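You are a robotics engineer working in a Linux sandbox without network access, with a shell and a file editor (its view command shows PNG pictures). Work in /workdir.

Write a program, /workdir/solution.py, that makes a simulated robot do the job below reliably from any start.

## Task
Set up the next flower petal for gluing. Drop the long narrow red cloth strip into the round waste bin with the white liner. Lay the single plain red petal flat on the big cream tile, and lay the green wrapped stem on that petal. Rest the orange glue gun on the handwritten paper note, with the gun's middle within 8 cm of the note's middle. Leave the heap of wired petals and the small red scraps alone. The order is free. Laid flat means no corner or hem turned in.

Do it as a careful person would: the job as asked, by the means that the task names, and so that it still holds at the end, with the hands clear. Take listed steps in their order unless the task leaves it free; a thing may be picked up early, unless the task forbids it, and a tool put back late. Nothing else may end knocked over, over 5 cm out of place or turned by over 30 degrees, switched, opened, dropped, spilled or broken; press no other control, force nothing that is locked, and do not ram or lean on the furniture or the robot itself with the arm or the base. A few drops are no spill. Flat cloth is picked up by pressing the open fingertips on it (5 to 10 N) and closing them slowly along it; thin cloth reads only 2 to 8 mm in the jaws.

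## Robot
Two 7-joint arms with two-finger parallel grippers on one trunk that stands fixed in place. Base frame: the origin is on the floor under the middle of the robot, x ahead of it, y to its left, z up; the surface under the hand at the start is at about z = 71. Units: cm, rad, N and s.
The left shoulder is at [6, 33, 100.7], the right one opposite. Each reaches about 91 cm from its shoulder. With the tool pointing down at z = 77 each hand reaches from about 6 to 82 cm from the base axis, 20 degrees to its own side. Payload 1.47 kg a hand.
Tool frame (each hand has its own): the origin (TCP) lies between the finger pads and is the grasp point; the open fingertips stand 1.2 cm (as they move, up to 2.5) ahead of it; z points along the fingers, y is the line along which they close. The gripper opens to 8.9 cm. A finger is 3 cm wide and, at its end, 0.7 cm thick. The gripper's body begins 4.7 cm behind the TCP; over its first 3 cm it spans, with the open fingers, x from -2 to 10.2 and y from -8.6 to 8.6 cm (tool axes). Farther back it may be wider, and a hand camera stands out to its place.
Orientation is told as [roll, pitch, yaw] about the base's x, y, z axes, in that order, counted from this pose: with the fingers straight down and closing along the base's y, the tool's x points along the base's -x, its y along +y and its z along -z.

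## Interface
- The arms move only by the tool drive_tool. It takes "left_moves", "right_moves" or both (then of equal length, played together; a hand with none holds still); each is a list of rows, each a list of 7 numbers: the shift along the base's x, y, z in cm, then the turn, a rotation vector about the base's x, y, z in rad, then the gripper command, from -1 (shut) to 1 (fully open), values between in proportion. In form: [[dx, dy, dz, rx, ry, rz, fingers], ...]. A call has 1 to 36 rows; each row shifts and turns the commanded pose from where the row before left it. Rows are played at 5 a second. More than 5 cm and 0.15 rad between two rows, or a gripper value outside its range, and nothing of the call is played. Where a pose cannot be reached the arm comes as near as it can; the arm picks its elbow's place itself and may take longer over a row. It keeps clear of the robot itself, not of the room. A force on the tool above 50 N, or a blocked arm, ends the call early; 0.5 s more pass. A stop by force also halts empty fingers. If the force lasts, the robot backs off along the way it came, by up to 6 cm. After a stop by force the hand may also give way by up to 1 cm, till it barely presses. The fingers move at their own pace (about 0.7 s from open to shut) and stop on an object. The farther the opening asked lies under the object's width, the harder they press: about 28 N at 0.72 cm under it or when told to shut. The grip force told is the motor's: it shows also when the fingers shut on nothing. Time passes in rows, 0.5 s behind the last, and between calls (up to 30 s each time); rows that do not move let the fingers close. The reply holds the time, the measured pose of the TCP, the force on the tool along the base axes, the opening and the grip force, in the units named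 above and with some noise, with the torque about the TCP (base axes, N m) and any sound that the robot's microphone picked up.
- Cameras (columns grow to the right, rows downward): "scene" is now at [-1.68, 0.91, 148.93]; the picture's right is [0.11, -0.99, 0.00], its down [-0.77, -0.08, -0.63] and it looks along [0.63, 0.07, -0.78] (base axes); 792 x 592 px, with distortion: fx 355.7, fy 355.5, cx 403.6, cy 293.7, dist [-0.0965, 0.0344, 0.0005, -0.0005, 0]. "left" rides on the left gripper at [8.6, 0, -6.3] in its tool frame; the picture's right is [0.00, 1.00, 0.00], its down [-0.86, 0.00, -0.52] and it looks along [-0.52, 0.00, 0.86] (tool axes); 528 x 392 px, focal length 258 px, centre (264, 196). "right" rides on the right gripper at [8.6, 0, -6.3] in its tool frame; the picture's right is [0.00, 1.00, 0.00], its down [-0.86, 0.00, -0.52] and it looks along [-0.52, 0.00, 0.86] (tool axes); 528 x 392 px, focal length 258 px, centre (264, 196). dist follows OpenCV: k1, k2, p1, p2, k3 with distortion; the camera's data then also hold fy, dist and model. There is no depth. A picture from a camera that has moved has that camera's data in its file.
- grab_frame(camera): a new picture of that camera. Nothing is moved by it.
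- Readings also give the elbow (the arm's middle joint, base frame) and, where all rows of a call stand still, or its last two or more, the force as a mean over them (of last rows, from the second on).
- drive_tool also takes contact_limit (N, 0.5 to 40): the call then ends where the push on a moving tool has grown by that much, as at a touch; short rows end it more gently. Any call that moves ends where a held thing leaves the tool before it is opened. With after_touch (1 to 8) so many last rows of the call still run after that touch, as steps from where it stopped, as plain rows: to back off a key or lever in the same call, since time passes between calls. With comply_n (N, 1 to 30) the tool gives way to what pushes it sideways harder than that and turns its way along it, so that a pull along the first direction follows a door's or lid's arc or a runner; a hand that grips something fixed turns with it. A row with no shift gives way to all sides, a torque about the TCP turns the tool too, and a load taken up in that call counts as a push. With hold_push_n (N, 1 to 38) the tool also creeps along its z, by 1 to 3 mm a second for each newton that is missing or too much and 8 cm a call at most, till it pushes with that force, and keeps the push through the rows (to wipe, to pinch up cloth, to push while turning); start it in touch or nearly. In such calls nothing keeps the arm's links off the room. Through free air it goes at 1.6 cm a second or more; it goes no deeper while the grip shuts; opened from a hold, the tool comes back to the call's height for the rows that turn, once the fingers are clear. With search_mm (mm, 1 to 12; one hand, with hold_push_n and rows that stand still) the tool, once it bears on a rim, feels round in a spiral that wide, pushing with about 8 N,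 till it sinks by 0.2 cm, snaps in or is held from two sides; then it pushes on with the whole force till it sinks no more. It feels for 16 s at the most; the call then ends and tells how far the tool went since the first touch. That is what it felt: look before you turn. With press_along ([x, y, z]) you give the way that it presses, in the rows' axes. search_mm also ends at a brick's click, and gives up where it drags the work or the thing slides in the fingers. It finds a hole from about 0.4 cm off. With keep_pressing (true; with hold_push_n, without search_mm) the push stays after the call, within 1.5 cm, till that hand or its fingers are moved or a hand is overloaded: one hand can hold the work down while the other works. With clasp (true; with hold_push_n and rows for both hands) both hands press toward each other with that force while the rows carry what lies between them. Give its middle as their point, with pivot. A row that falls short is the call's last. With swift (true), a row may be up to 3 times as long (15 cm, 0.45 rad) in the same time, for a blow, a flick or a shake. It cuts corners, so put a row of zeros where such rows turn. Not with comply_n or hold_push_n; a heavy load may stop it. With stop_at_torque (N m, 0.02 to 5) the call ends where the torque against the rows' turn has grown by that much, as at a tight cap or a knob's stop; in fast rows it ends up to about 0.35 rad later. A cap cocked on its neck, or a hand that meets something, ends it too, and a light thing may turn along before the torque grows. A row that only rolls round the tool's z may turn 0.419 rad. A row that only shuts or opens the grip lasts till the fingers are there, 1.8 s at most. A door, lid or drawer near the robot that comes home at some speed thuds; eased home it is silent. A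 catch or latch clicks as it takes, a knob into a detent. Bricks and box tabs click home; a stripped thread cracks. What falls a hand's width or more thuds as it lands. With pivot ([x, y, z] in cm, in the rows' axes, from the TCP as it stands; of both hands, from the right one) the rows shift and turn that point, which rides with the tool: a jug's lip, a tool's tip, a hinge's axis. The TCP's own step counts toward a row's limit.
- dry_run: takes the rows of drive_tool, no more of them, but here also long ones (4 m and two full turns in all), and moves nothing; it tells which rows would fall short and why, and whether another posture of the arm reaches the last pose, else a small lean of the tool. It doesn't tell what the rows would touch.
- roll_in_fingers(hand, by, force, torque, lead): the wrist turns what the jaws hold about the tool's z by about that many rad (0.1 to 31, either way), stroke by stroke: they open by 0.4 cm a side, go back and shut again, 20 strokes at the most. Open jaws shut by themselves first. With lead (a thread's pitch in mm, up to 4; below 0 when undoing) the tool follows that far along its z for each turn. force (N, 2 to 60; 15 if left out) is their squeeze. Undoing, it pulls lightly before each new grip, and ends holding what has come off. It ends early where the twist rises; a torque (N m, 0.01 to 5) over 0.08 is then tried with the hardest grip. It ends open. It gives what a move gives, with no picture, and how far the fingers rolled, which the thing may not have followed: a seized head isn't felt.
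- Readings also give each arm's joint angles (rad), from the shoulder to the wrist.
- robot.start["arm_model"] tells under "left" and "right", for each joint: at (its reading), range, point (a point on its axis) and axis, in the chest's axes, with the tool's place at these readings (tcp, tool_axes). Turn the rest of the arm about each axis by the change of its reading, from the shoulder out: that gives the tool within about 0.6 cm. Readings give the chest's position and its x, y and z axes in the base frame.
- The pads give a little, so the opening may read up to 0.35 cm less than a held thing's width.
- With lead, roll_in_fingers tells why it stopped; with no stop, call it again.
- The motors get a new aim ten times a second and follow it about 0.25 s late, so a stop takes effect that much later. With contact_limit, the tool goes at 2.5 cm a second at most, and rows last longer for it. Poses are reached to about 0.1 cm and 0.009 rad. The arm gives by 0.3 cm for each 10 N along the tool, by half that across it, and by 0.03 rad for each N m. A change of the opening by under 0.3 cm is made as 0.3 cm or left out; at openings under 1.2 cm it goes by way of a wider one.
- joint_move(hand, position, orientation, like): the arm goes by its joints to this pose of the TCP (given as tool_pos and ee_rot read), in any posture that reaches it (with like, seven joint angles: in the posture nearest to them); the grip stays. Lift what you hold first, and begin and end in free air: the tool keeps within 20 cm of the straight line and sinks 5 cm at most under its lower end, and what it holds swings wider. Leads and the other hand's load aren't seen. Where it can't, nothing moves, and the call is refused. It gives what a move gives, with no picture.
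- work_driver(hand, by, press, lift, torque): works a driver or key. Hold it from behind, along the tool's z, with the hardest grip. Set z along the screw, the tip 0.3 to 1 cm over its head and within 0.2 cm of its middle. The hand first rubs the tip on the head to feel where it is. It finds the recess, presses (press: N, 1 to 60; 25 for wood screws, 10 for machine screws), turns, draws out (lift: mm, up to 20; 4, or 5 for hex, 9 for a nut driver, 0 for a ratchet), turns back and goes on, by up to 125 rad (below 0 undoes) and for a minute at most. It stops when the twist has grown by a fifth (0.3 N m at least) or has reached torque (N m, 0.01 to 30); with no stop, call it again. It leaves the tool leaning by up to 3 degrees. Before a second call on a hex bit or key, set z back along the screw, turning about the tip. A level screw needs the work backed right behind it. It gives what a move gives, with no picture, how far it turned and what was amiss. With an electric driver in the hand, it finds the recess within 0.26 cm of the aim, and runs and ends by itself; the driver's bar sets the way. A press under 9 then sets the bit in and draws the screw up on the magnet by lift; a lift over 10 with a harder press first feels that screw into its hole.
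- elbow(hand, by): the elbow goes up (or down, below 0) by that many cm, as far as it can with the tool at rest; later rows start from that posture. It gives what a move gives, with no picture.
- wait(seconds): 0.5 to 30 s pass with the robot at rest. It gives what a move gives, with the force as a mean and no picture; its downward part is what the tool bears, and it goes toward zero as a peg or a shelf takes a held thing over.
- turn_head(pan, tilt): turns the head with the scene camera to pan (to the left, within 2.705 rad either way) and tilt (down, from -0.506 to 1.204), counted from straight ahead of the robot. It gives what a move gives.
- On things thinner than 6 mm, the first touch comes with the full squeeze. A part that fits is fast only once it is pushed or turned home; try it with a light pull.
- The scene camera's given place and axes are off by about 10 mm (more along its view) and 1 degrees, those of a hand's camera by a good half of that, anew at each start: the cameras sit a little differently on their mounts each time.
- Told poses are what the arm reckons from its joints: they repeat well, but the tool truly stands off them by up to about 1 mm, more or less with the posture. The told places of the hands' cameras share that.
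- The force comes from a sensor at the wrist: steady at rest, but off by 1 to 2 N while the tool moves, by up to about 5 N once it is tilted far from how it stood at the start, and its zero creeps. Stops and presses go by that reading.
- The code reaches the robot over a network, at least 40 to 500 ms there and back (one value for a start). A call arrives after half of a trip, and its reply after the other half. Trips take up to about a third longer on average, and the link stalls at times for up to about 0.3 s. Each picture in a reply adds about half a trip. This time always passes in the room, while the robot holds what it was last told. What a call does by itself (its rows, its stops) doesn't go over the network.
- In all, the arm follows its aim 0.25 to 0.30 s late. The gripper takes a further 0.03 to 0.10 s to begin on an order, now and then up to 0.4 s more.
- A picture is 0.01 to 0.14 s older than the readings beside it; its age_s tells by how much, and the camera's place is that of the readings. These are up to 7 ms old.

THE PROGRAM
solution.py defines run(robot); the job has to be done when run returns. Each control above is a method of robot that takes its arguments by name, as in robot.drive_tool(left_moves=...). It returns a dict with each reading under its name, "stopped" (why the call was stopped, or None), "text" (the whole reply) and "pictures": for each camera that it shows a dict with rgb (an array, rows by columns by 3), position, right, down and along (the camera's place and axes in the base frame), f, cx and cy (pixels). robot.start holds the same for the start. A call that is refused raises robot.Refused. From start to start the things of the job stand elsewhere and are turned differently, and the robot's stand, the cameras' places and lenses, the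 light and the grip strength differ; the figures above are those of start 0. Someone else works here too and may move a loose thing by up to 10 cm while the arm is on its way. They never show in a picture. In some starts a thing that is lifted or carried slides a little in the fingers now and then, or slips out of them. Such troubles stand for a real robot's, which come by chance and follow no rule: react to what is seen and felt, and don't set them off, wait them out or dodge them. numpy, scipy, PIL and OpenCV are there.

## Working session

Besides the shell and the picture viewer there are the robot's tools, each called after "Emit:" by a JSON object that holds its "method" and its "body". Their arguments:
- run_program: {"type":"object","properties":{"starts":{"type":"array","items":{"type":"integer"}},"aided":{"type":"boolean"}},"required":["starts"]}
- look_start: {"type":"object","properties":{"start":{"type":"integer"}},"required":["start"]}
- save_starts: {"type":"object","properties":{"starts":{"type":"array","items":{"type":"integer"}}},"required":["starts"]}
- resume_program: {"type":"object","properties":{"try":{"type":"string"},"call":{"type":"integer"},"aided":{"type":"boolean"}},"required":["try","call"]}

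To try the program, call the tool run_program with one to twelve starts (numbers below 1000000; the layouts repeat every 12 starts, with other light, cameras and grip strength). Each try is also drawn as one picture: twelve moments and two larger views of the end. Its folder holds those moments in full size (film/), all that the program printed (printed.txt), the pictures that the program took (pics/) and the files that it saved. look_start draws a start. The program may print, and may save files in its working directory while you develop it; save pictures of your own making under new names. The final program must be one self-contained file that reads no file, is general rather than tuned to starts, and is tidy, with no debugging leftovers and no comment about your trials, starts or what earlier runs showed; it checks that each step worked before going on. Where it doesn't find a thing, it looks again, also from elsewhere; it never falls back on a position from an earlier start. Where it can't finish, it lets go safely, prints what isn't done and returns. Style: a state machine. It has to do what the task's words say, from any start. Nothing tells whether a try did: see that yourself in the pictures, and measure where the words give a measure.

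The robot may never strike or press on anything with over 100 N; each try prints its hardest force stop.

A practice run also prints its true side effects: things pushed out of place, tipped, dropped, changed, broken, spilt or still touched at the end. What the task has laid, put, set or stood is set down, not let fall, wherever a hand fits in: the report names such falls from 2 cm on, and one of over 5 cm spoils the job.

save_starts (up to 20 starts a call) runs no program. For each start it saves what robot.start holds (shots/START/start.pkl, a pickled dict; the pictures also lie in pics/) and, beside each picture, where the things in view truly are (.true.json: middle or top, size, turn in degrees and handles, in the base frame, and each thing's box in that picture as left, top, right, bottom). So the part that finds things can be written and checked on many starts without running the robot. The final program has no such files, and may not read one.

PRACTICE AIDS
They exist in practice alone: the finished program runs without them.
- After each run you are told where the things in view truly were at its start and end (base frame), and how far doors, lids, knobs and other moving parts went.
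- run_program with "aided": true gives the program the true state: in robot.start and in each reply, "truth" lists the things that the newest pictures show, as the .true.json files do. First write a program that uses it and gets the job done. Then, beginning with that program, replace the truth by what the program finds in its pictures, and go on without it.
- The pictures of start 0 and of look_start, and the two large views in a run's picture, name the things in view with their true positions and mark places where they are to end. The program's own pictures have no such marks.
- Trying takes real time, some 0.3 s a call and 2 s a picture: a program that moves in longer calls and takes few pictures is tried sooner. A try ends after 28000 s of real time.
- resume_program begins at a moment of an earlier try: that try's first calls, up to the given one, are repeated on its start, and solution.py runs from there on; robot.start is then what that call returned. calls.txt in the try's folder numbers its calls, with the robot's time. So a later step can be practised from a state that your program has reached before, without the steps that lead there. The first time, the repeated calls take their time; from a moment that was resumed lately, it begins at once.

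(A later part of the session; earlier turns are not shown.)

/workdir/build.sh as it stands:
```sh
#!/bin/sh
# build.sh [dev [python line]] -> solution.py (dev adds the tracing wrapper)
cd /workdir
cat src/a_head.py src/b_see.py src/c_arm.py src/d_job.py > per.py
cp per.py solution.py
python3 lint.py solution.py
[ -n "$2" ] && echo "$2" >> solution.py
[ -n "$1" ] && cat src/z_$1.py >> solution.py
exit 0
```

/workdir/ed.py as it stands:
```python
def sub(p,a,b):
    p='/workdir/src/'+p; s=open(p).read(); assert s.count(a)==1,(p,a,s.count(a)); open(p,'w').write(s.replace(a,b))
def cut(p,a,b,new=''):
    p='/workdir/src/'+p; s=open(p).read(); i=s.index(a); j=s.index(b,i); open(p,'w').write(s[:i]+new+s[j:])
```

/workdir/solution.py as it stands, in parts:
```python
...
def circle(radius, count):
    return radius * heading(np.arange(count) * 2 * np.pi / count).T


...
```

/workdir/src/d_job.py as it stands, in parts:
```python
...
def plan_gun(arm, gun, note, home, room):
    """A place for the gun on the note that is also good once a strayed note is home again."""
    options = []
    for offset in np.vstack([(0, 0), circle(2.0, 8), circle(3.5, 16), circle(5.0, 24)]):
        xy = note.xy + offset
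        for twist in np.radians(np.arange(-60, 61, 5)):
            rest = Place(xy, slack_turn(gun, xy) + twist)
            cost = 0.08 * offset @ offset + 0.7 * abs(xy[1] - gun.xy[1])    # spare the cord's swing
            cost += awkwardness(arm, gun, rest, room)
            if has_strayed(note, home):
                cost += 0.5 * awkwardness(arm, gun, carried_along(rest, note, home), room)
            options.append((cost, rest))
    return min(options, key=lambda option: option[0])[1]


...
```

```bash
cd /workdir; cat src/b_see.py
```

```text
# ---------------------------------------------------------------- seeing

def project(picture, points):
    """Columns and rows at which a picture shows points; those behind it fall outside."""
    offset = points - picture["position"]
    depth = np.maximum(offset @ picture["along"], 0.1)
    x = np.clip(offset @ picture["right"] / depth, -4, 4)
    y = np.clip(offset @ picture["down"] / depth, -4, 4)
    if picture.get("dist") is not None:
        k1, k2, p1, p2, k3 = picture["dist"]
        r2 = x * x + y * y
        radial = 1 + r2 * (k1 + r2 * (k2 + r2 * k3))
        x, y = (x * radial + 2 * p1 * x * y + p2 * (r2 + 2 * x * x),
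                y * radial + p1 * (r2 + 2 * y * y) + 2 * p2 * x * y)
    return picture["cx"] + picture["f"] * x, picture["cy"] + picture.get("fy", picture["f"]) * y


def white_balanced(rgb):
    """The picture smoothed a little, and with its greyish parts made truly grey."""
    image = cv2.GaussianBlur(np.asarray(rgb, np.float32), (0, 0), 0.6)
    sample = image[::3, ::3].reshape(-1, 3)
    top = sample.max(axis=1)
    greyish = sample[(top > 40) & (top < 245) & (sample.min(axis=1) > 0.75 * top)]
    if len(greyish) > 200:
        image /= np.median(greyish / greyish.mean(axis=1, keepdims=True), axis=0)
    return image


class TopView:
    """A picture redrawn as a map of the plane at height z, with masks for the colours."""

    def __init__(self, picture, low, high, z, scale):
        self.picture, self.low, self.high, self.z, self.scale = picture, low, high, z, scale
        x, y = np.meshgrid(*(np.arange(a, b, 1 / scale) for a, b in zip(low, high)))
        self.grid = np.dstack([x, y])
        maps = [m.astype(np.float32) for m in project(picture, np.dstack([x, y, z + 0 * x]))]
        visible = picture.get("visible", np.ones(picture["rgb"].shape[:2], np.float32))
        self.seen = cv2.remap(visible, *maps, cv2.INTER_LINEAR) > 0.99
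        self.rgb = cv2.remap(white_balanced(picture["rgb"]), *maps, cv2.INTER_LINEAR,
                             borderMode=cv2.BORDER_REPLICATE)
        r, g, b = np.moveaxis(self.rgb + 4, 2, 0)
        least, most = self.rgb.min(axis=2) + 4, self.rgb.max(axis=2) + 4
        white = np.percentile(least[self.seen], 98) if self.seen.any() else 255
        hue = (g - b) / np.maximum(r - b, 1)    # 0 for red, 1 for yellow
        self.red = self.seen & (g < 0.55 * r) & (hue < 0.14) & (r > 50)
        self.reddish = self.seen & (g < 0.72 * r) & (hue < 0.14) & (r > 50)     # thin or blurred
        self.orange = self.seen & (b < 0.66 * r) & (hue > 0.18) & (hue < 0.48) & (r > 80)
        self.green = self.seen & (g > 0.97 * r) & (g < 1.35 * r) & (b < 0.85 * g) & (g > 35)
        self.coloured = self.seen & (least < 0.76 * most)
        self.pale = self.seen & ~self.coloured & (least > 0.58 * white)
        blend = self.coloured & ~self.red & self.grown(self.red, 0.8)
        self.green |= blend & self.grown(self.green, 0.6)       # red bleeds into its neighbours

    def renewed(self, picture):
        """The same map drawn from another picture."""
        return TopView(picture, self.low, self.high, self.z, self.scale)

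    def raised(self, height):
        """The same picture drawn as a map of a higher plane."""
        return TopView(self.picture, self.low, self.high, self.z + height, self.scale)

    def disc(self, radius):
        size = 2 * int(round(radius * self.scale)) + 1
        return cv2.getStructuringElement(cv2.MORPH_ELLIPSE, (size, size))

    def grown(self, mask, radius):
        return cv2.dilate(mask.astype(np.uint8), self.disc(radius)) > 0

    def closed(self, mask, radius):
        return ~self.grown(~self.grown(mask, radius), radius)

    def opened(self, mask, radius):
        return ~self.closed(~mask, radius)

    def area(self, mask):
        return mask.sum() / self.scale ** 2

    def depth_in(self, mask):
        """How far each point lies inside a mask."""
        return cv2.distanceTransform(mask.astype(np.uint8), cv2.DIST_L2, 5) / self.scale

    def polygon(self, corners):
        pixels = np.round((corners - self.low) * self.scale).astype(np.int32)
        return cv2.fillPoly(np.zeros(self.seen.shape, np.uint8), [pixels], 1) > 0

    def sample(self, layer, points):
        """The values of a layer of this map at points of the base frame."""
        pixels = (np.asarray(points) - self.low) * self.scale
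        return ndimage.map_coordinates(np.asarray(layer, np.float32),
                                       [pixels[..., 1], pixels[..., 0]], order=1)

    def cord(self, brightest=0.75):
        """Thin grey lines that are darker than what lies on both sides of them."""
        grey = cv2.GaussianBlur(self.rgb.max(axis=2), (0, 0), 0.12 * self.scale)
        beside = cv2.morphologyEx(grey, cv2.MORPH_CLOSE, self.disc(0.8))
        return self.seen & (grey + 3 < brightest * beside)


class Shape:
    """An outline that is sought as a band of one colour with other colours around it."""

    SEARCH_SCALE = 4

    def __init__(self, outline, band, period, step):
        self.outline = np.array(outline, float)
        self.turns = np.arange(0, period - 1e-6, step)
        self.radius = int(np.ceil(distance(self.outline, 0).max() + band))
        axis = np.arange(-self.radius, self.radius, 0.25) + 0.125
        points = np.dstack(np.meshgrid(axis, axis)).reshape(-1, 2)
        contour = self.outline.astype(np.float32)
        depth = np.array([cv2.pointPolygonTest(contour, tuple(p), True) for p in points])
        near = np.abs(depth) < band
        inside = depth[near] > 0
        self.points = points[near]
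        self.weights = np.where(inside, 0.5 / inside.sum(), -0.5 / (~inside).sum())

    def kernel(self, turn):
        half = self.radius * self.SEARCH_SCALE
        pixels = np.round(turned(self.points, turn) * self.SEARCH_SCALE).astype(int) + half
        kernel = np.zeros((2 * half + 1, 2 * half + 1), np.float32)
        np.add.at(kernel, (pixels[:, 1], pixels[:, 0]), self.weights)
        return kernel

    def search(self, view, evidence):
        """The best [x, y, turn] on a coarse grid."""
        stride = view.scale // self.SEARCH_SCALE
        coarse = evidence[::stride, ::stride]
        found = []
        for turn in self.turns:
            scores = cv2.filter2D(coarse, -1, self.kernel(turn), borderType=cv2.BORDER_CONSTANT)
            _, score, _, pixel = cv2.minMaxLoc(scores)
            found.append((score, *(view.low + np.array(pixel) / self.SEARCH_SCALE), turn))
        return np.array(max(found)[1:])

    def fit(self, view, mask, least_match, unknown=False):
        """The best place for the outline on a mask, or None; unknown parts count neither way."""
        known = view.seen & ~np.asarray(unknown)
        sharp = np.float32(known * (2.0 * mask - 1))
        soft = cv2.GaussianBlur(sharp, (0, 0), 0.2 * view.scale)

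        def points_at(pose):
            return pose[:2] + turned(self.points, pose[2])

        first = self.search(view, soft)
        simplex = first + np.vstack([np.zeros(3), np.diag([0.4, 0.4, 0.04])])
        pose = optimize.minimize(lambda p: -self.weights @ view.sample(soft, points_at(p)), first,
                                 method="Nelder-Mead",
                                 options={"initial_simplex": simplex, "xatol": 0.003}).x
        known_share = np.abs(self.weights) @ view.sample(known, points_at(pose))
        match = self.weights @ view.sample(sharp, points_at(pose)) / max(known_share, 0.4)
        return Place(pose[:2], wrapped(pose[2]), match) if match >= least_match else None


GUN = Shape(GUN_OUTLINE, 1.2, 2 * np.pi, 0.12)
PETAL = Shape(PETAL_OUTLINE, 1.2, 2 * np.pi, 0.15)
STEM = Shape(rectangle(STEM_LENGTH, STEM_WIDTH), 1.0, np.pi, 0.07)
NOTE = Shape(rectangle(*NOTE_SIZE), 1.8, np.pi, 0.1)
TILE = Shape(rectangle(TILE_SIDE, TILE_SIDE), 3.5, np.pi / 2, 0.08)
LINER = Shape(circle(LINER_RADIUS, 24), 2.5, 0.1, 0.1)

Patch = namedtuple("Patch", "mask points area length breadth width")


def patches(view, mask):
    """The patches of a mask that are more than specks, bridged where a cord might cross them."""
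    labels, count = ndimage.label(view.grown(mask, 0.5))
    for label in range(1, count + 1):
        own = mask & (labels == label)
        if view.area(own) > 2:
            points = view.grid[own]
            breadth, length = sorted(cv2.minAreaRect(points.astype(np.float32))[1])
            width = 2 * view.depth_in(view.closed(own, 0.5)).max()
            yield Patch(own, points, view.area(own), length, breadth, width)


def find_gun(view):
    return GUN.fit(view, ndimage.binary_fill_holes(view.closed(view.orange, 0.3)), 0.55)


def find_stem(view):
    return STEM.fit(view, view.green, 0.52, unknown=view.cord() & ~view.green)


def find_tile(view):
    return TILE.fit(view, view.pale, 0.5, unknown=view.red | view.green)


def find_bin(view):
    """The bin: a pale disc that, unlike the note, has no corners."""
    return LINER.fit(view, view.closed(view.opened(view.pale, 0.15), 1.2), 0.6)


def find_note(view):
    paper = view.opened(view.closed(view.pale, 0.4), 0.7)
    return NOTE.fit(view, paper, 0.58, unknown=view.grown(view.orange, 0.8))


def find_petal(view, ignored):
    """The plain petal, flat or not: a broad red patch; a larger one has to show its outline."""
    stem = view.grown(view.green, 0.5)
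    red = (view.red | stem & view.closed(view.red, 2.5)) & ~ignored
    places = [PETAL.fit(view, patch.mask, 0.2 if patch.area < 260 else 0.65, stem | ignored)
              for patch in patches(view, red) if patch.area > 70 and patch.width > 5]
    return max(filter(None, places), key=lambda place: place.match, default=None)


def find_whole_strip(view, mask):
    """The patch of a strip that lies stretched out, as no cluster of scraps does."""
    slim = [p for p in patches(view, mask)
            if 13 < p.length < 22 and p.breadth < 4 and p.width < 2.1 and p.area > 7]
    return min(slim, key=lambda patch: patch.area / patch.length ** 2, default=None)


def narrow_patches(view, mask):
    """Patches that could be the strip, also when it is bent, folded or on its edge."""
    return [p for p in patches(view, mask) if p.area < 36 and p.length > 5.5 and p.width < 4]


def grip_on_strip(patch, shoulder, inset=STRIP_INSET):
    """A place on the strip some way in from its nearer end, turned along the strip."""
    ranges = distance(patch.points, shoulder)
    end = patch.points[ranges.argmin()]
    off_mark = np.abs(distance(patch.points, end) - min(inset, patch.length - 2.5))
    seed = patch.points[(off_mark + 0.01 * ranges).argmin()]
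    around = patch.points[distance(patch.points, seed) < 2.5]
    middle = around.mean(axis=0)
    return Place(middle, bearing(np.linalg.svd(around - middle, full_matrices=False)[2][0]))


def cord_across(view, start, end):
    """Whether the cord, which is faint on the dark table, lies in the lane between two points."""
    lines = view.cord() | view.cord(0.89) & ~view.grown(view.pale, 0.5)
    lane = Place((start + end) / 2, bearing(end - start))
    lane = view.polygon(lane.to_base(rectangle(distance(start, end) - 4, 9)))
    return any(patch.length > 8 and view.area(patch.mask & lane) > 1
               for patch in patches(view, lines & ~view.grown(view.orange, 1.8)))


def changed_share(before, after, colour, middle):
    """The share of a coloured thing near a point that is not where it was."""
    common = before.seen & after.seen & (distance(before.grid, middle) < 11)
    if colour != "green":
        common &= ~after.grown(after.green, 0.8)
    old, new = getattr(before, colour), getattr(after, colour)
    changed = (old & ~after.grown(new, 0.9)) | (new & ~before.grown(old, 0.9))
    return before.area(changed & common) / max(before.area(old & common), 4.0)


def petal_fault(view, petal):
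    """What is amiss with the way the petal lies on the tile, or None."""
    outline = view.polygon(petal.to_base(PETAL.outline))
    free = view.seen & ~view.grown(view.green, 1.0)
    if view.area(free & ~view.red & (view.depth_in(outline) > 0.8)) > 1.5:
        return "the petal does not lie flat"
    outside = view.depth_in(~(outline | view.red & view.grown(outline, 1.0)))
    margin = free & (outside > 0.4) & (outside < 1.0)
    on_wood, on_tile = view.area(margin & view.coloured), view.area(margin & view.pale)
    if on_wood > 0.1 * view.area(margin) or on_tile < 0.3 * view.area(margin):
        return "the petal is not wholly on the tile"
    return None
```

```bash
cd /workdir; cat src/c_arm.py; cat src/z_dev.py
```

```text
# ---------------------------------------------------------------- moving

def fingertip_lead(opening):
    """How far the fingertips stand ahead of the TCP."""
    return np.sqrt(5.5 ** 2 - (opening / 2 - 0.894) ** 2) - 3.0


def attitude(yaw, lean):
    """The hand's turn from pointing down; it leans about the line along which it closes."""
    return Rotation.from_euler("xyz", [0, lean, yaw])


def grip_command(opening):
    return float(np.clip(2 * opening / FULL_OPENING - 1, -1, 1))


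class Arm:
    """One arm with its gripper and camera."""

    def __init__(self, robot, side):
        self.robot, self.side = robot, side
        self.sign = 1 if side == "left" else -1
        self.shoulder = SHOULDER * (1, self.sign)
        self.reply = robot.start
        self.yaw = self.reading("ee_rot")[2]    # counted on through whole turns
        self.opening = FULL_OPENING
        self.camera_shift = np.zeros(3)         # where the camera truly sits, in the hand's axes
        self.taken_at = None                    # position, yaw, lean and gap as its load was taken
        self.parked = False

    def reading(self, name):
        return np.array(self.reply[f"{self.side}_{name}"], float)

    @property
    def position(self):
        return self.reading("tool_pos")

    @property
    def lean(self):
        return self.reading("ee_rot")[1]

    @property
    def gap(self):
        return float(self.reading("finger_gap"))

    def range_to(self, xy):
        return distance(xy, self.shoulder)

    def middle_yaw(self, xy):
        """The middle of the wrist's range there, with the camera on the far side."""
        return bearing(xy - self.shoulder) + self.sign * np.pi

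    def yaw_across(self, xy, direction):
        """The handiest yaw at which the fingers close across a direction."""
        return self.middle_yaw(xy) + wrapped(direction - self.middle_yaw(xy), np.pi)

    def stance(self, place, reach=UPRIGHT_REACH):
        """Yaw and lean for closing across a place's turn, as nearly as the arm reaches it."""
        yaw, middle = self.yaw_across(place.xy, place.turn), self.middle_yaw(place.xy)
        beyond = self.range_to(place.xy) - reach
        if beyond <= 0:
            return yaw, 0.0
        return middle + np.clip(yaw - middle, -0.2, 0.2), min((beyond + 2) / 22, 0.8)

    def play(self, rows, **options):
        """Play rows; tells why they were stopped, if they were."""
        self.parked = False
        for first in range(0, len(rows), 20):
            moves = [[float(value) for value in row] for row in rows[first:first + 20]]
            self.reply = self.robot.drive_tool(**{f"{self.side}_moves": moves}, **options)
            self.yaw += wrapped(self.reading("ee_rot")[2] - self.yaw)
            if self.reply["stopped"]:
                return self.reply["stopped"]
        return None

    def rows_to(self, goal, yaw, lean, pace):
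        shift = np.asarray(goal) - self.position
        swing = np.hypot(yaw - self.yaw, lean - self.lean)
        count = int(np.ceil(max(np.linalg.norm(shift) / pace, swing / min(0.13, pace / 22), 1)))
        poses = [Rotation.from_euler("xyz", self.reading("ee_rot"))]
        poses += [attitude(*angles) for angles
                  in np.linspace((self.yaw, self.lean), (yaw, lean), count + 1)[1:]]
        return [[*shift / count, *(after * before.inv()).as_rotvec(), grip_command(self.opening)]
                for before, after in zip(poses, poses[1:])]

    def move(self, goal, yaw=None, lean=None, pace=4.0, **options):
        """Go straight to a pose, pace cm to a row; anything short of it is a setback."""
        yaw = self.yaw if yaw is None else yaw
        lean = self.lean if lean is None else lean
        stopped = self.play(self.rows_to(goal, yaw, lean, pace), **options)
        if stopped or distance(self.position, goal) > 1.2 or abs(self.yaw - yaw) > 0.1:
            raise Setback(f"the {self.side} hand did not arrive ({stopped or 'out of reach'})")

    def rise_to(self, z, pace=2.0):
        """Go up; at full stretch the hand has to draw in as it does."""
        xy, climb = self.position[:2], z - self.position[2]
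        stretch = self.range_to(xy) - UPRIGHT_REACH - 20 * self.lean
        if climb > 0.5:
            inward = np.clip(stretch + 1, 0, climb / 4) * heading(self.middle_yaw(xy))
            self.move([*xy + inward, z], pace=pace)

    def feel_down_to(self, z, pace=0.15):
        """Sink until something is touched; tells whether it was."""
        rows = self.rows_to([*self.position[:2], z], self.yaw, self.lean, 4.0)
        row = np.sum(rows, axis=0)
        count = int(np.ceil(abs(row[2]) / pace)) + 1
        return bool(self.play([[*row[:6] / count, rows[0][6]]] * count, contact_limit=3))

    def work_fingers(self, openings, push=None):
        """Take the fingers through some openings, if need be pressing down meanwhile."""
        options = {"hold_push_n": push, "press_along": [0, 0, -1]} if push else {}
        self.opening = openings[-1]
        self.play([[0] * 6 + [grip_command(opening)] for opening in openings], **options)

    def park(self):
        """Wait high up at the side, out of the head camera's way."""
        if self.parked:
            return
        goal, yaw = [42.0, 37.0 * self.sign, 102.0], self.sign * np.pi / 2
        try:
            self.reply = self.robot.joint_move(hand=self.side, position=goal,
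                                               orientation=[0, 0, yaw], like=PARKED_JOINTS)
            self.yaw = yaw
        except self.robot.Refused:
            self.move(goal, yaw, 0.0)
        self.parked = True

    def point_at(self, xy, z, yaw, lean=0.0, back=17.5):
        """Stand back from a point along the fingers, so that the camera has it well in view."""
        self.move([*xy, z] + attitude(yaw, lean).apply([0, 0, back]), yaw, lean)

    def picture(self):
        """A picture of the hand camera, with its place corrected and the fingers marked."""
        picture = dict(self.robot.grab_frame(camera=self.side)["pictures"][self.side])
        hand = Rotation.from_euler("xyz", self.reading("ee_rot"))
        picture["visible"] = np.ones(picture["rgb"].shape[:2], np.float32)
        for side in (1, -1):
            box = itertools.product((-2.2, 2.2), (side * (self.gap / 2 - 0.6), side * 9.0),
                                    (4.0, -fingertip_lead(self.gap) - 0.5))
            pixels = np.column_stack(project(picture, self.position + hand.apply(list(box))))
            cv2.fillConvexPoly(picture["visible"], cv2.convexHull(pixels.astype(np.int32)), 0)
        picture["position"] = picture["position"] + hand.apply(self.camera_shift)
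        return picture

    def look(self, xy, z, radius=23):
        return TopView(self.picture(), xy - radius, xy + radius, z, 8)

    def note_grasp(self):
        self.taken_at = self.position, self.yaw, self.lean, self.gap

    def check_load(self, name):
        least, most = GAPS[name]
        if not least < self.gap < most:
            raise Setback(f"the fingers do not hold the {name} alone (gap {self.gap} cm)")

    def pinch(self, xy, z, yaw, lean):
        """Press the open fingertips on cloth and close them slowly along it."""
        edge = FINGER_WIDTH / 2 if lean else 0.0
        goal = [*xy, z] - attitude(yaw, lean).apply([edge, 0, -fingertip_lead(self.opening)])
        self.move(goal + (0, 0, 1.2), yaw, lean, pace=1.0, contact_limit=8)
        if not self.feel_down_to(goal[2] - 2.5):
            raise Setback("the fingers felt no surface under the cloth")
        self.work_fingers([self.opening] * 6, push=7)
        self.work_fingers([*np.arange(self.opening - 0.4, 1.1, -0.4), 0, 0, 0], push=7)
        self.note_grasp()

    def stroke_outward(self, xy, z, opening):
        """Press the fingertips on cloth and open them along it."""
        self.opening = opening
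        self.move([*xy, z + 5.0], pace=1.5)
        if self.feel_down_to(z + 1.5):
            self.work_fingers([opening] * 5, push=6)
            self.work_fingers(opening + np.arange(0.4, 5.0, 0.4), push=6)
        self.rise_to(z + 5.0, pace=1.0)

    def grasp(self, xy, z, width):
        """Take a rigid thing off a surface at height z or under, with the tips just clear of it."""
        lead = fingertip_lead(width) + TIP_CLEARANCE
        self.move([*xy, z + lead + 3.0], pace=1.0, contact_limit=6)
        if self.feel_down_to(TABLE_Z + lead, pace=0.3):
            if self.position[2] - fingertip_lead(self.opening) > z + 1.0:
                raise Setback("the fingers came down on something")
            self.move(self.position + (0, 0, TIP_CLEARANCE), pace=0.5)
        self.work_fingers([width + 0.9, width + 0.4, 0, 0])
        self.note_grasp()

    def shed_cord(self, end):
        """Lift a rod and tip it steeply, so that a cord that lies over one end slides off."""
        xy, z = self.position[:2], self.position[2] + 1.1 * distance(end, self.position[:2])
        lean = 1.15 * np.sign((end - xy) @ heading(self.yaw))
        self.move([*xy, z], lean=lean, pace=1.5, contact_limit=12)
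        self.move([*xy, z + 3.0], pace=1.0)
        self.move([*xy, z - 3.0], lean=0.0, pace=2.5)

    def slide_sheet(self, start, end):
        """Press the fingertips on a sheet on the table and take it along; turns are yaws."""
        z = TABLE_Z + fingertip_lead(self.opening)
        self.move([*start.xy, z + 3.5], start.turn, 0.0, pace=1.5, contact_limit=6)
        if not self.feel_down_to(z - 1.0, pace=0.3) or self.position[2] > z + 0.4:
            raise Setback("the fingers did not come down on bare paper")
        self.work_fingers([self.opening] * 5, push=9)
        rows = self.rows_to([*end.xy, self.position[2]], end.turn, 0.0, 0.6)
        if self.play(rows, hold_push_n=9):
            raise Setback("the fingers could not slide the sheet")
        self.opening += 0.6                     # or the sheet counts as a load that is lost
        self.play(self.rows_to(self.position + (0, 0, 1.5), self.yaw, 0.0, 0.5))
        self.rise_to(z + 5.0, pace=1.0)

    def set_down(self, lowest):
        """Lower the load until it bears, and only then let go."""
        self.feel_down_to(lowest)
        if self.gap < 1.2:      # opening under a light push smooths the pinched fold out
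            self.work_fingers([0] * 5, push=4)
            self.work_fingers(np.arange(1.3, 4.5, 0.4), push=4)
        else:
            self.work_fingers([self.gap + step for step in (0.4, 0.8, 1.4, 2.0, 2.0)])
        self.taken_at = None
        self.rise_to(self.position[2] + 3.0, pace=1.0)

    def put_back(self):
        """Return any load to where it was taken, and lift the open hand clear."""
        if self.taken_at is not None:
            (x, y, z), yaw, lean, gap = self.taken_at
            if self.gap > max(0.06, gap - 0.9):
                self.move([x, y, max(self.position[2], z)], yaw, lean, pace=1.5, contact_limit=15)
                self.set_down(z - 1.0)
        self.taken_at = None
        if self.opening < 3.0:
            self.work_fingers([3.0] * 3)
        self.rise_to(CLEAR_Z)




# ---- development tracing (not part of the final program)
_LOG = open("log.txt", "w")
_TRUTH = {}
_NAMES = {"gun": "hot glue gun", "note": "handwritten note", "bin": "waste bin", "tile": "work tile", "petal": "plain petal", "stem": "wrapped flower stem", "strip": "cloth strip"}
_T = [0, 0]
def _log(*a):
    print(f"[{_T[1]:3d} {_T[0]:5.1f}]", *a, file=_LOG, flush=True)
def _r(x, n=1):
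    return np.round(np.asarray(x, float), n).tolist()
class _Spy:
    def __init__(s, r):
        s._r = r; s.start = r.start; s.Refused = r.Refused
    def __getattr__(s, n):
        f = getattr(s._r, n)
        def call(**k):
            r = _maybe_slip(f, k) if n == "drive_tool" else f(**k); _T[1] += 1; _T[0] = r.get("time", _T[0])
            for t in r.get("truth") or []:
                old = _TRUTH.get(t["name"])
                if old and t["name"] in _NAMES.values() and distance(_c(old), _c(t)) > 1.0:
                    _log("   truth", t["name"], _r(_c(old)), "->", _r(_c(t)), t.get("yaw") if "yaw" in t else _ct(t), t.get("tilt"), t.get("lies_open"), t.get("top_z"))
                _TRUTH[t["name"]] = t
            if r.get("stopped") and k.get("contact_limit") != 3:
                _log("   STOP", r["stopped"][:150])
            return r
        return call
_LOAD = {}
_SLIP_AT = {}
def _maybe_slip(f, k):
    arm, name = _LOAD.get("arm"), _LOAD.get("name")
    key = arm and f"{arm.side}_moves"
    if arm is None or arm.taken_at is None or key not in k or "hold_push_n" in k or name not in _SLIP_AT:
        return f(**k)
    for i, row in enumerate(k[key]):
        _SLIP_AT[name] -= np.linalg.norm(row[:3])
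        if _SLIP_AT[name] < 0:
            del _SLIP_AT[name]
            f(**{**k, key: k[key][:i + 1]})
            f(**{key: [[0] * 6 + [grip_command(arm.gap + 1.6)]] * 4})
            r = dict(f(**{key: [[0] * 6 + [-1]] * 3})); r["stopped"] = f"emulated slip of {name} at {r[arm.side + '_tool_pos']}"
            return r
    return f(**k)
def _ct(t):
    c = np.array(t["own_corners"]); return round(np.degrees(bearing(c[3] + c[2] - c[0] - c[1])))
def _c(t):
    return np.array(t.get("centre", t.get("top")))
def _cmp(name, p):
    t = _TRUTH.get(_NAMES[name])
    if p is None: return f"{name}=None"
    return f"{name}={_r(p.xy)} {np.degrees(p.turn):.0f} m{p.match:.2f}" + (f" err{_r(p.xy - _c(t)[:2])}" if t else "")
def _wrap(owner, name, show):
    f = owner[name] if isinstance(owner, dict) else getattr(owner, name)
    def g(*a, **k):
        r = f(*a, **k); _log(name, show(r, *a)); return r
    g.__name__ = name
    owner.__setitem__(name, g) if isinstance(owner, dict) else setattr(owner, name, g)
_arm = lambda a: f"{a.side} p{_r(a.position)} yaw{a.yaw:.2f} lean{a.lean:.2f} gap{a.gap} gf{a.reading('grasp_force')} F{_r(a.reading('contact_force'))}"
_wrap(Job, "survey", lambda r, j: str(sorted(j.done)) + " " + " ".join(f"{n}:{p.match:.2f}" for n, p in j.places.items()))
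_wrap(Job, "sight", lambda r, j, arm, name, *a: _cmp(name, r[0]))
_wrap(Job, "aim_twice", lambda r, j, arm, name, *a: _cmp(name, r[0]) + f" shift{_r(arm.camera_shift, 2)}")
_wrap(globals(), "changed_share", lambda r, *a: f"{r:.3f}")
for _n in ("plan_gun", "plan_return"): _wrap(globals(), _n, lambda r, a, g, n, h, room: f"stray{_r(n.xy - h.xy)} {np.degrees(wrapped(n.turn - h.turn, np.pi)):.0f} {_r(r.xy)} off{_r(r.xy - n.xy)} swing{np.degrees(r.turn - g.turn):.0f} tip{_r(r.to_base(GUN_STICK[0]))}")
_wrap(globals(), "plan_petal", lambda r, a, t, room: f"{_r(r.xy)} turn{np.degrees(r.turn):.0f} margin{tile_margin(t, r.xy):.1f}")
_wrap(globals(), "plan_stem_grip", lambda r, a, v, s, m: f"along{_r(s.to_own(r[0].xy)[0])} end{r[1]}")
_wrap(globals(), "plan_petal_grip", lambda r, a, v, p, m: f"{_r(p.to_own(r.xy))}")
def _pf(r, view, petal):
    o = view.polygon(petal.to_base(PETAL.outline)); free = view.seen & ~view.grown(view.green, 1.0); d = view.depth_in(o); t = _TRUTH.get("plain petal", {})
    return f"{r} missing{[_r(view.area(free & ~view.red & (d > x))) for x in (.3, .5, .8)]} red{view.area(view.red & view.grown(o, 1)):.0f} true open {t.get('lies_open')} top {t.get('top_z')}"
_wrap(globals(), "petal_fault", _pf)
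_wrap(globals(), "plan_press", lambda r, a, v, g, n, goal: f"{_r(r[0].xy - n.xy)} {np.degrees(r[0].turn):.0f} w{r[1]}")
for _n in ("shed_cord", "slide_sheet", "pinch", "grasp", "feel_down_to", "check_load"):
    _wrap(Arm, _n, lambda r, a, *x: f"{r} " + _arm(a))
_wrap(Arm, "check_load", lambda r, a, name: _LOAD.update(arm=a, name=name) or "") if globals().get("_SLIPS") else None
_wrap(Arm, "move", lambda r, a, *x: _arm(a)) if globals().get("_MOVES") else None
if globals().get("_BLIND"):
    _loc = Job.locate
    def _locate(job, view, names, clutter=None):
        head = view.picture.get("dist") is not None
        _loc(job, view, [n for n in names if not (head and n in _BLIND)], clutter); _log("locate", head, [_cmp(n, p) for n, p in job.places.items() if n in _BLIND])
    Job.locate = _locate
if globals().get("_FETCH"):
    _ts = Job.take_strip
    Job.take_strip = lambda job: job.fetch_strip_nearer if job.attempts["strip"] == 1 else _ts(job)
def run(robot):
    job = Job(_Spy(robot))
    for _s in globals().get("_SKIP", ()):
        job.attempts[_s] = 99; NEEDS[_s] = ()
    _rng = np.random.default_rng(int(robot.start["pictures"]["scene"]["rgb"].sum()) + globals().get("_SEED", 0))
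    _SLIP_AT.update({n: _rng.uniform(*span) for n, span in globals().get("_SLIPS", {}).items()})
    job.done |= set(globals().get("_DONE", ()))
    if globals().get("_HOME"):
        job.note_home = Place(np.array(_HOME[:2]), np.radians(_HOME[2]))
    for _a in (job.left, job.right):
        _a.yaw = _a.sign * 3.14 + wrapped(_a.yaw - _a.sign * 3.14) if robot.start["time"] > 1 else _a.yaw
    job.run()
if globals().get("_UNWIND"):
    _pg = plan_gun
    _n = [0]
    def plan_gun(arm, gun, note, home, room):
        _n[0] += 1
        return _pg(arm, gun._replace(turn=gun.turn + np.radians(_UNWIND) * (_n[0] == 1)), note, home, room)
if globals().get("_ARCH"):
    LOW_CARRY = [(s, max(3.3, h * _ARCH)) for s, h in ARCHED_CARRY]
```

```bash
cd /workdir; python3 - <<'E'
from ed import sub
sub("d_job.py","np.vstack([(0, 0), circle(2.0, 8), circle(3.5, 16), circle(5.0, 24)])","np.vstack([(0, 0), circle(1.5, 8), circle(3.0, 16), circle(4.5, 24)])")
E
./build.sh dev '_SKIP=("strip","petal","stem")'; grep -n "circle(4.5" solution.py
```

```text
unused local contour in __init__
unused globals []
unused methods []
long lines []
681:    for offset in np.vstack([(0, 0), circle(1.5, 8), circle(3.0, 16), circle(4.5, 24)]):
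```

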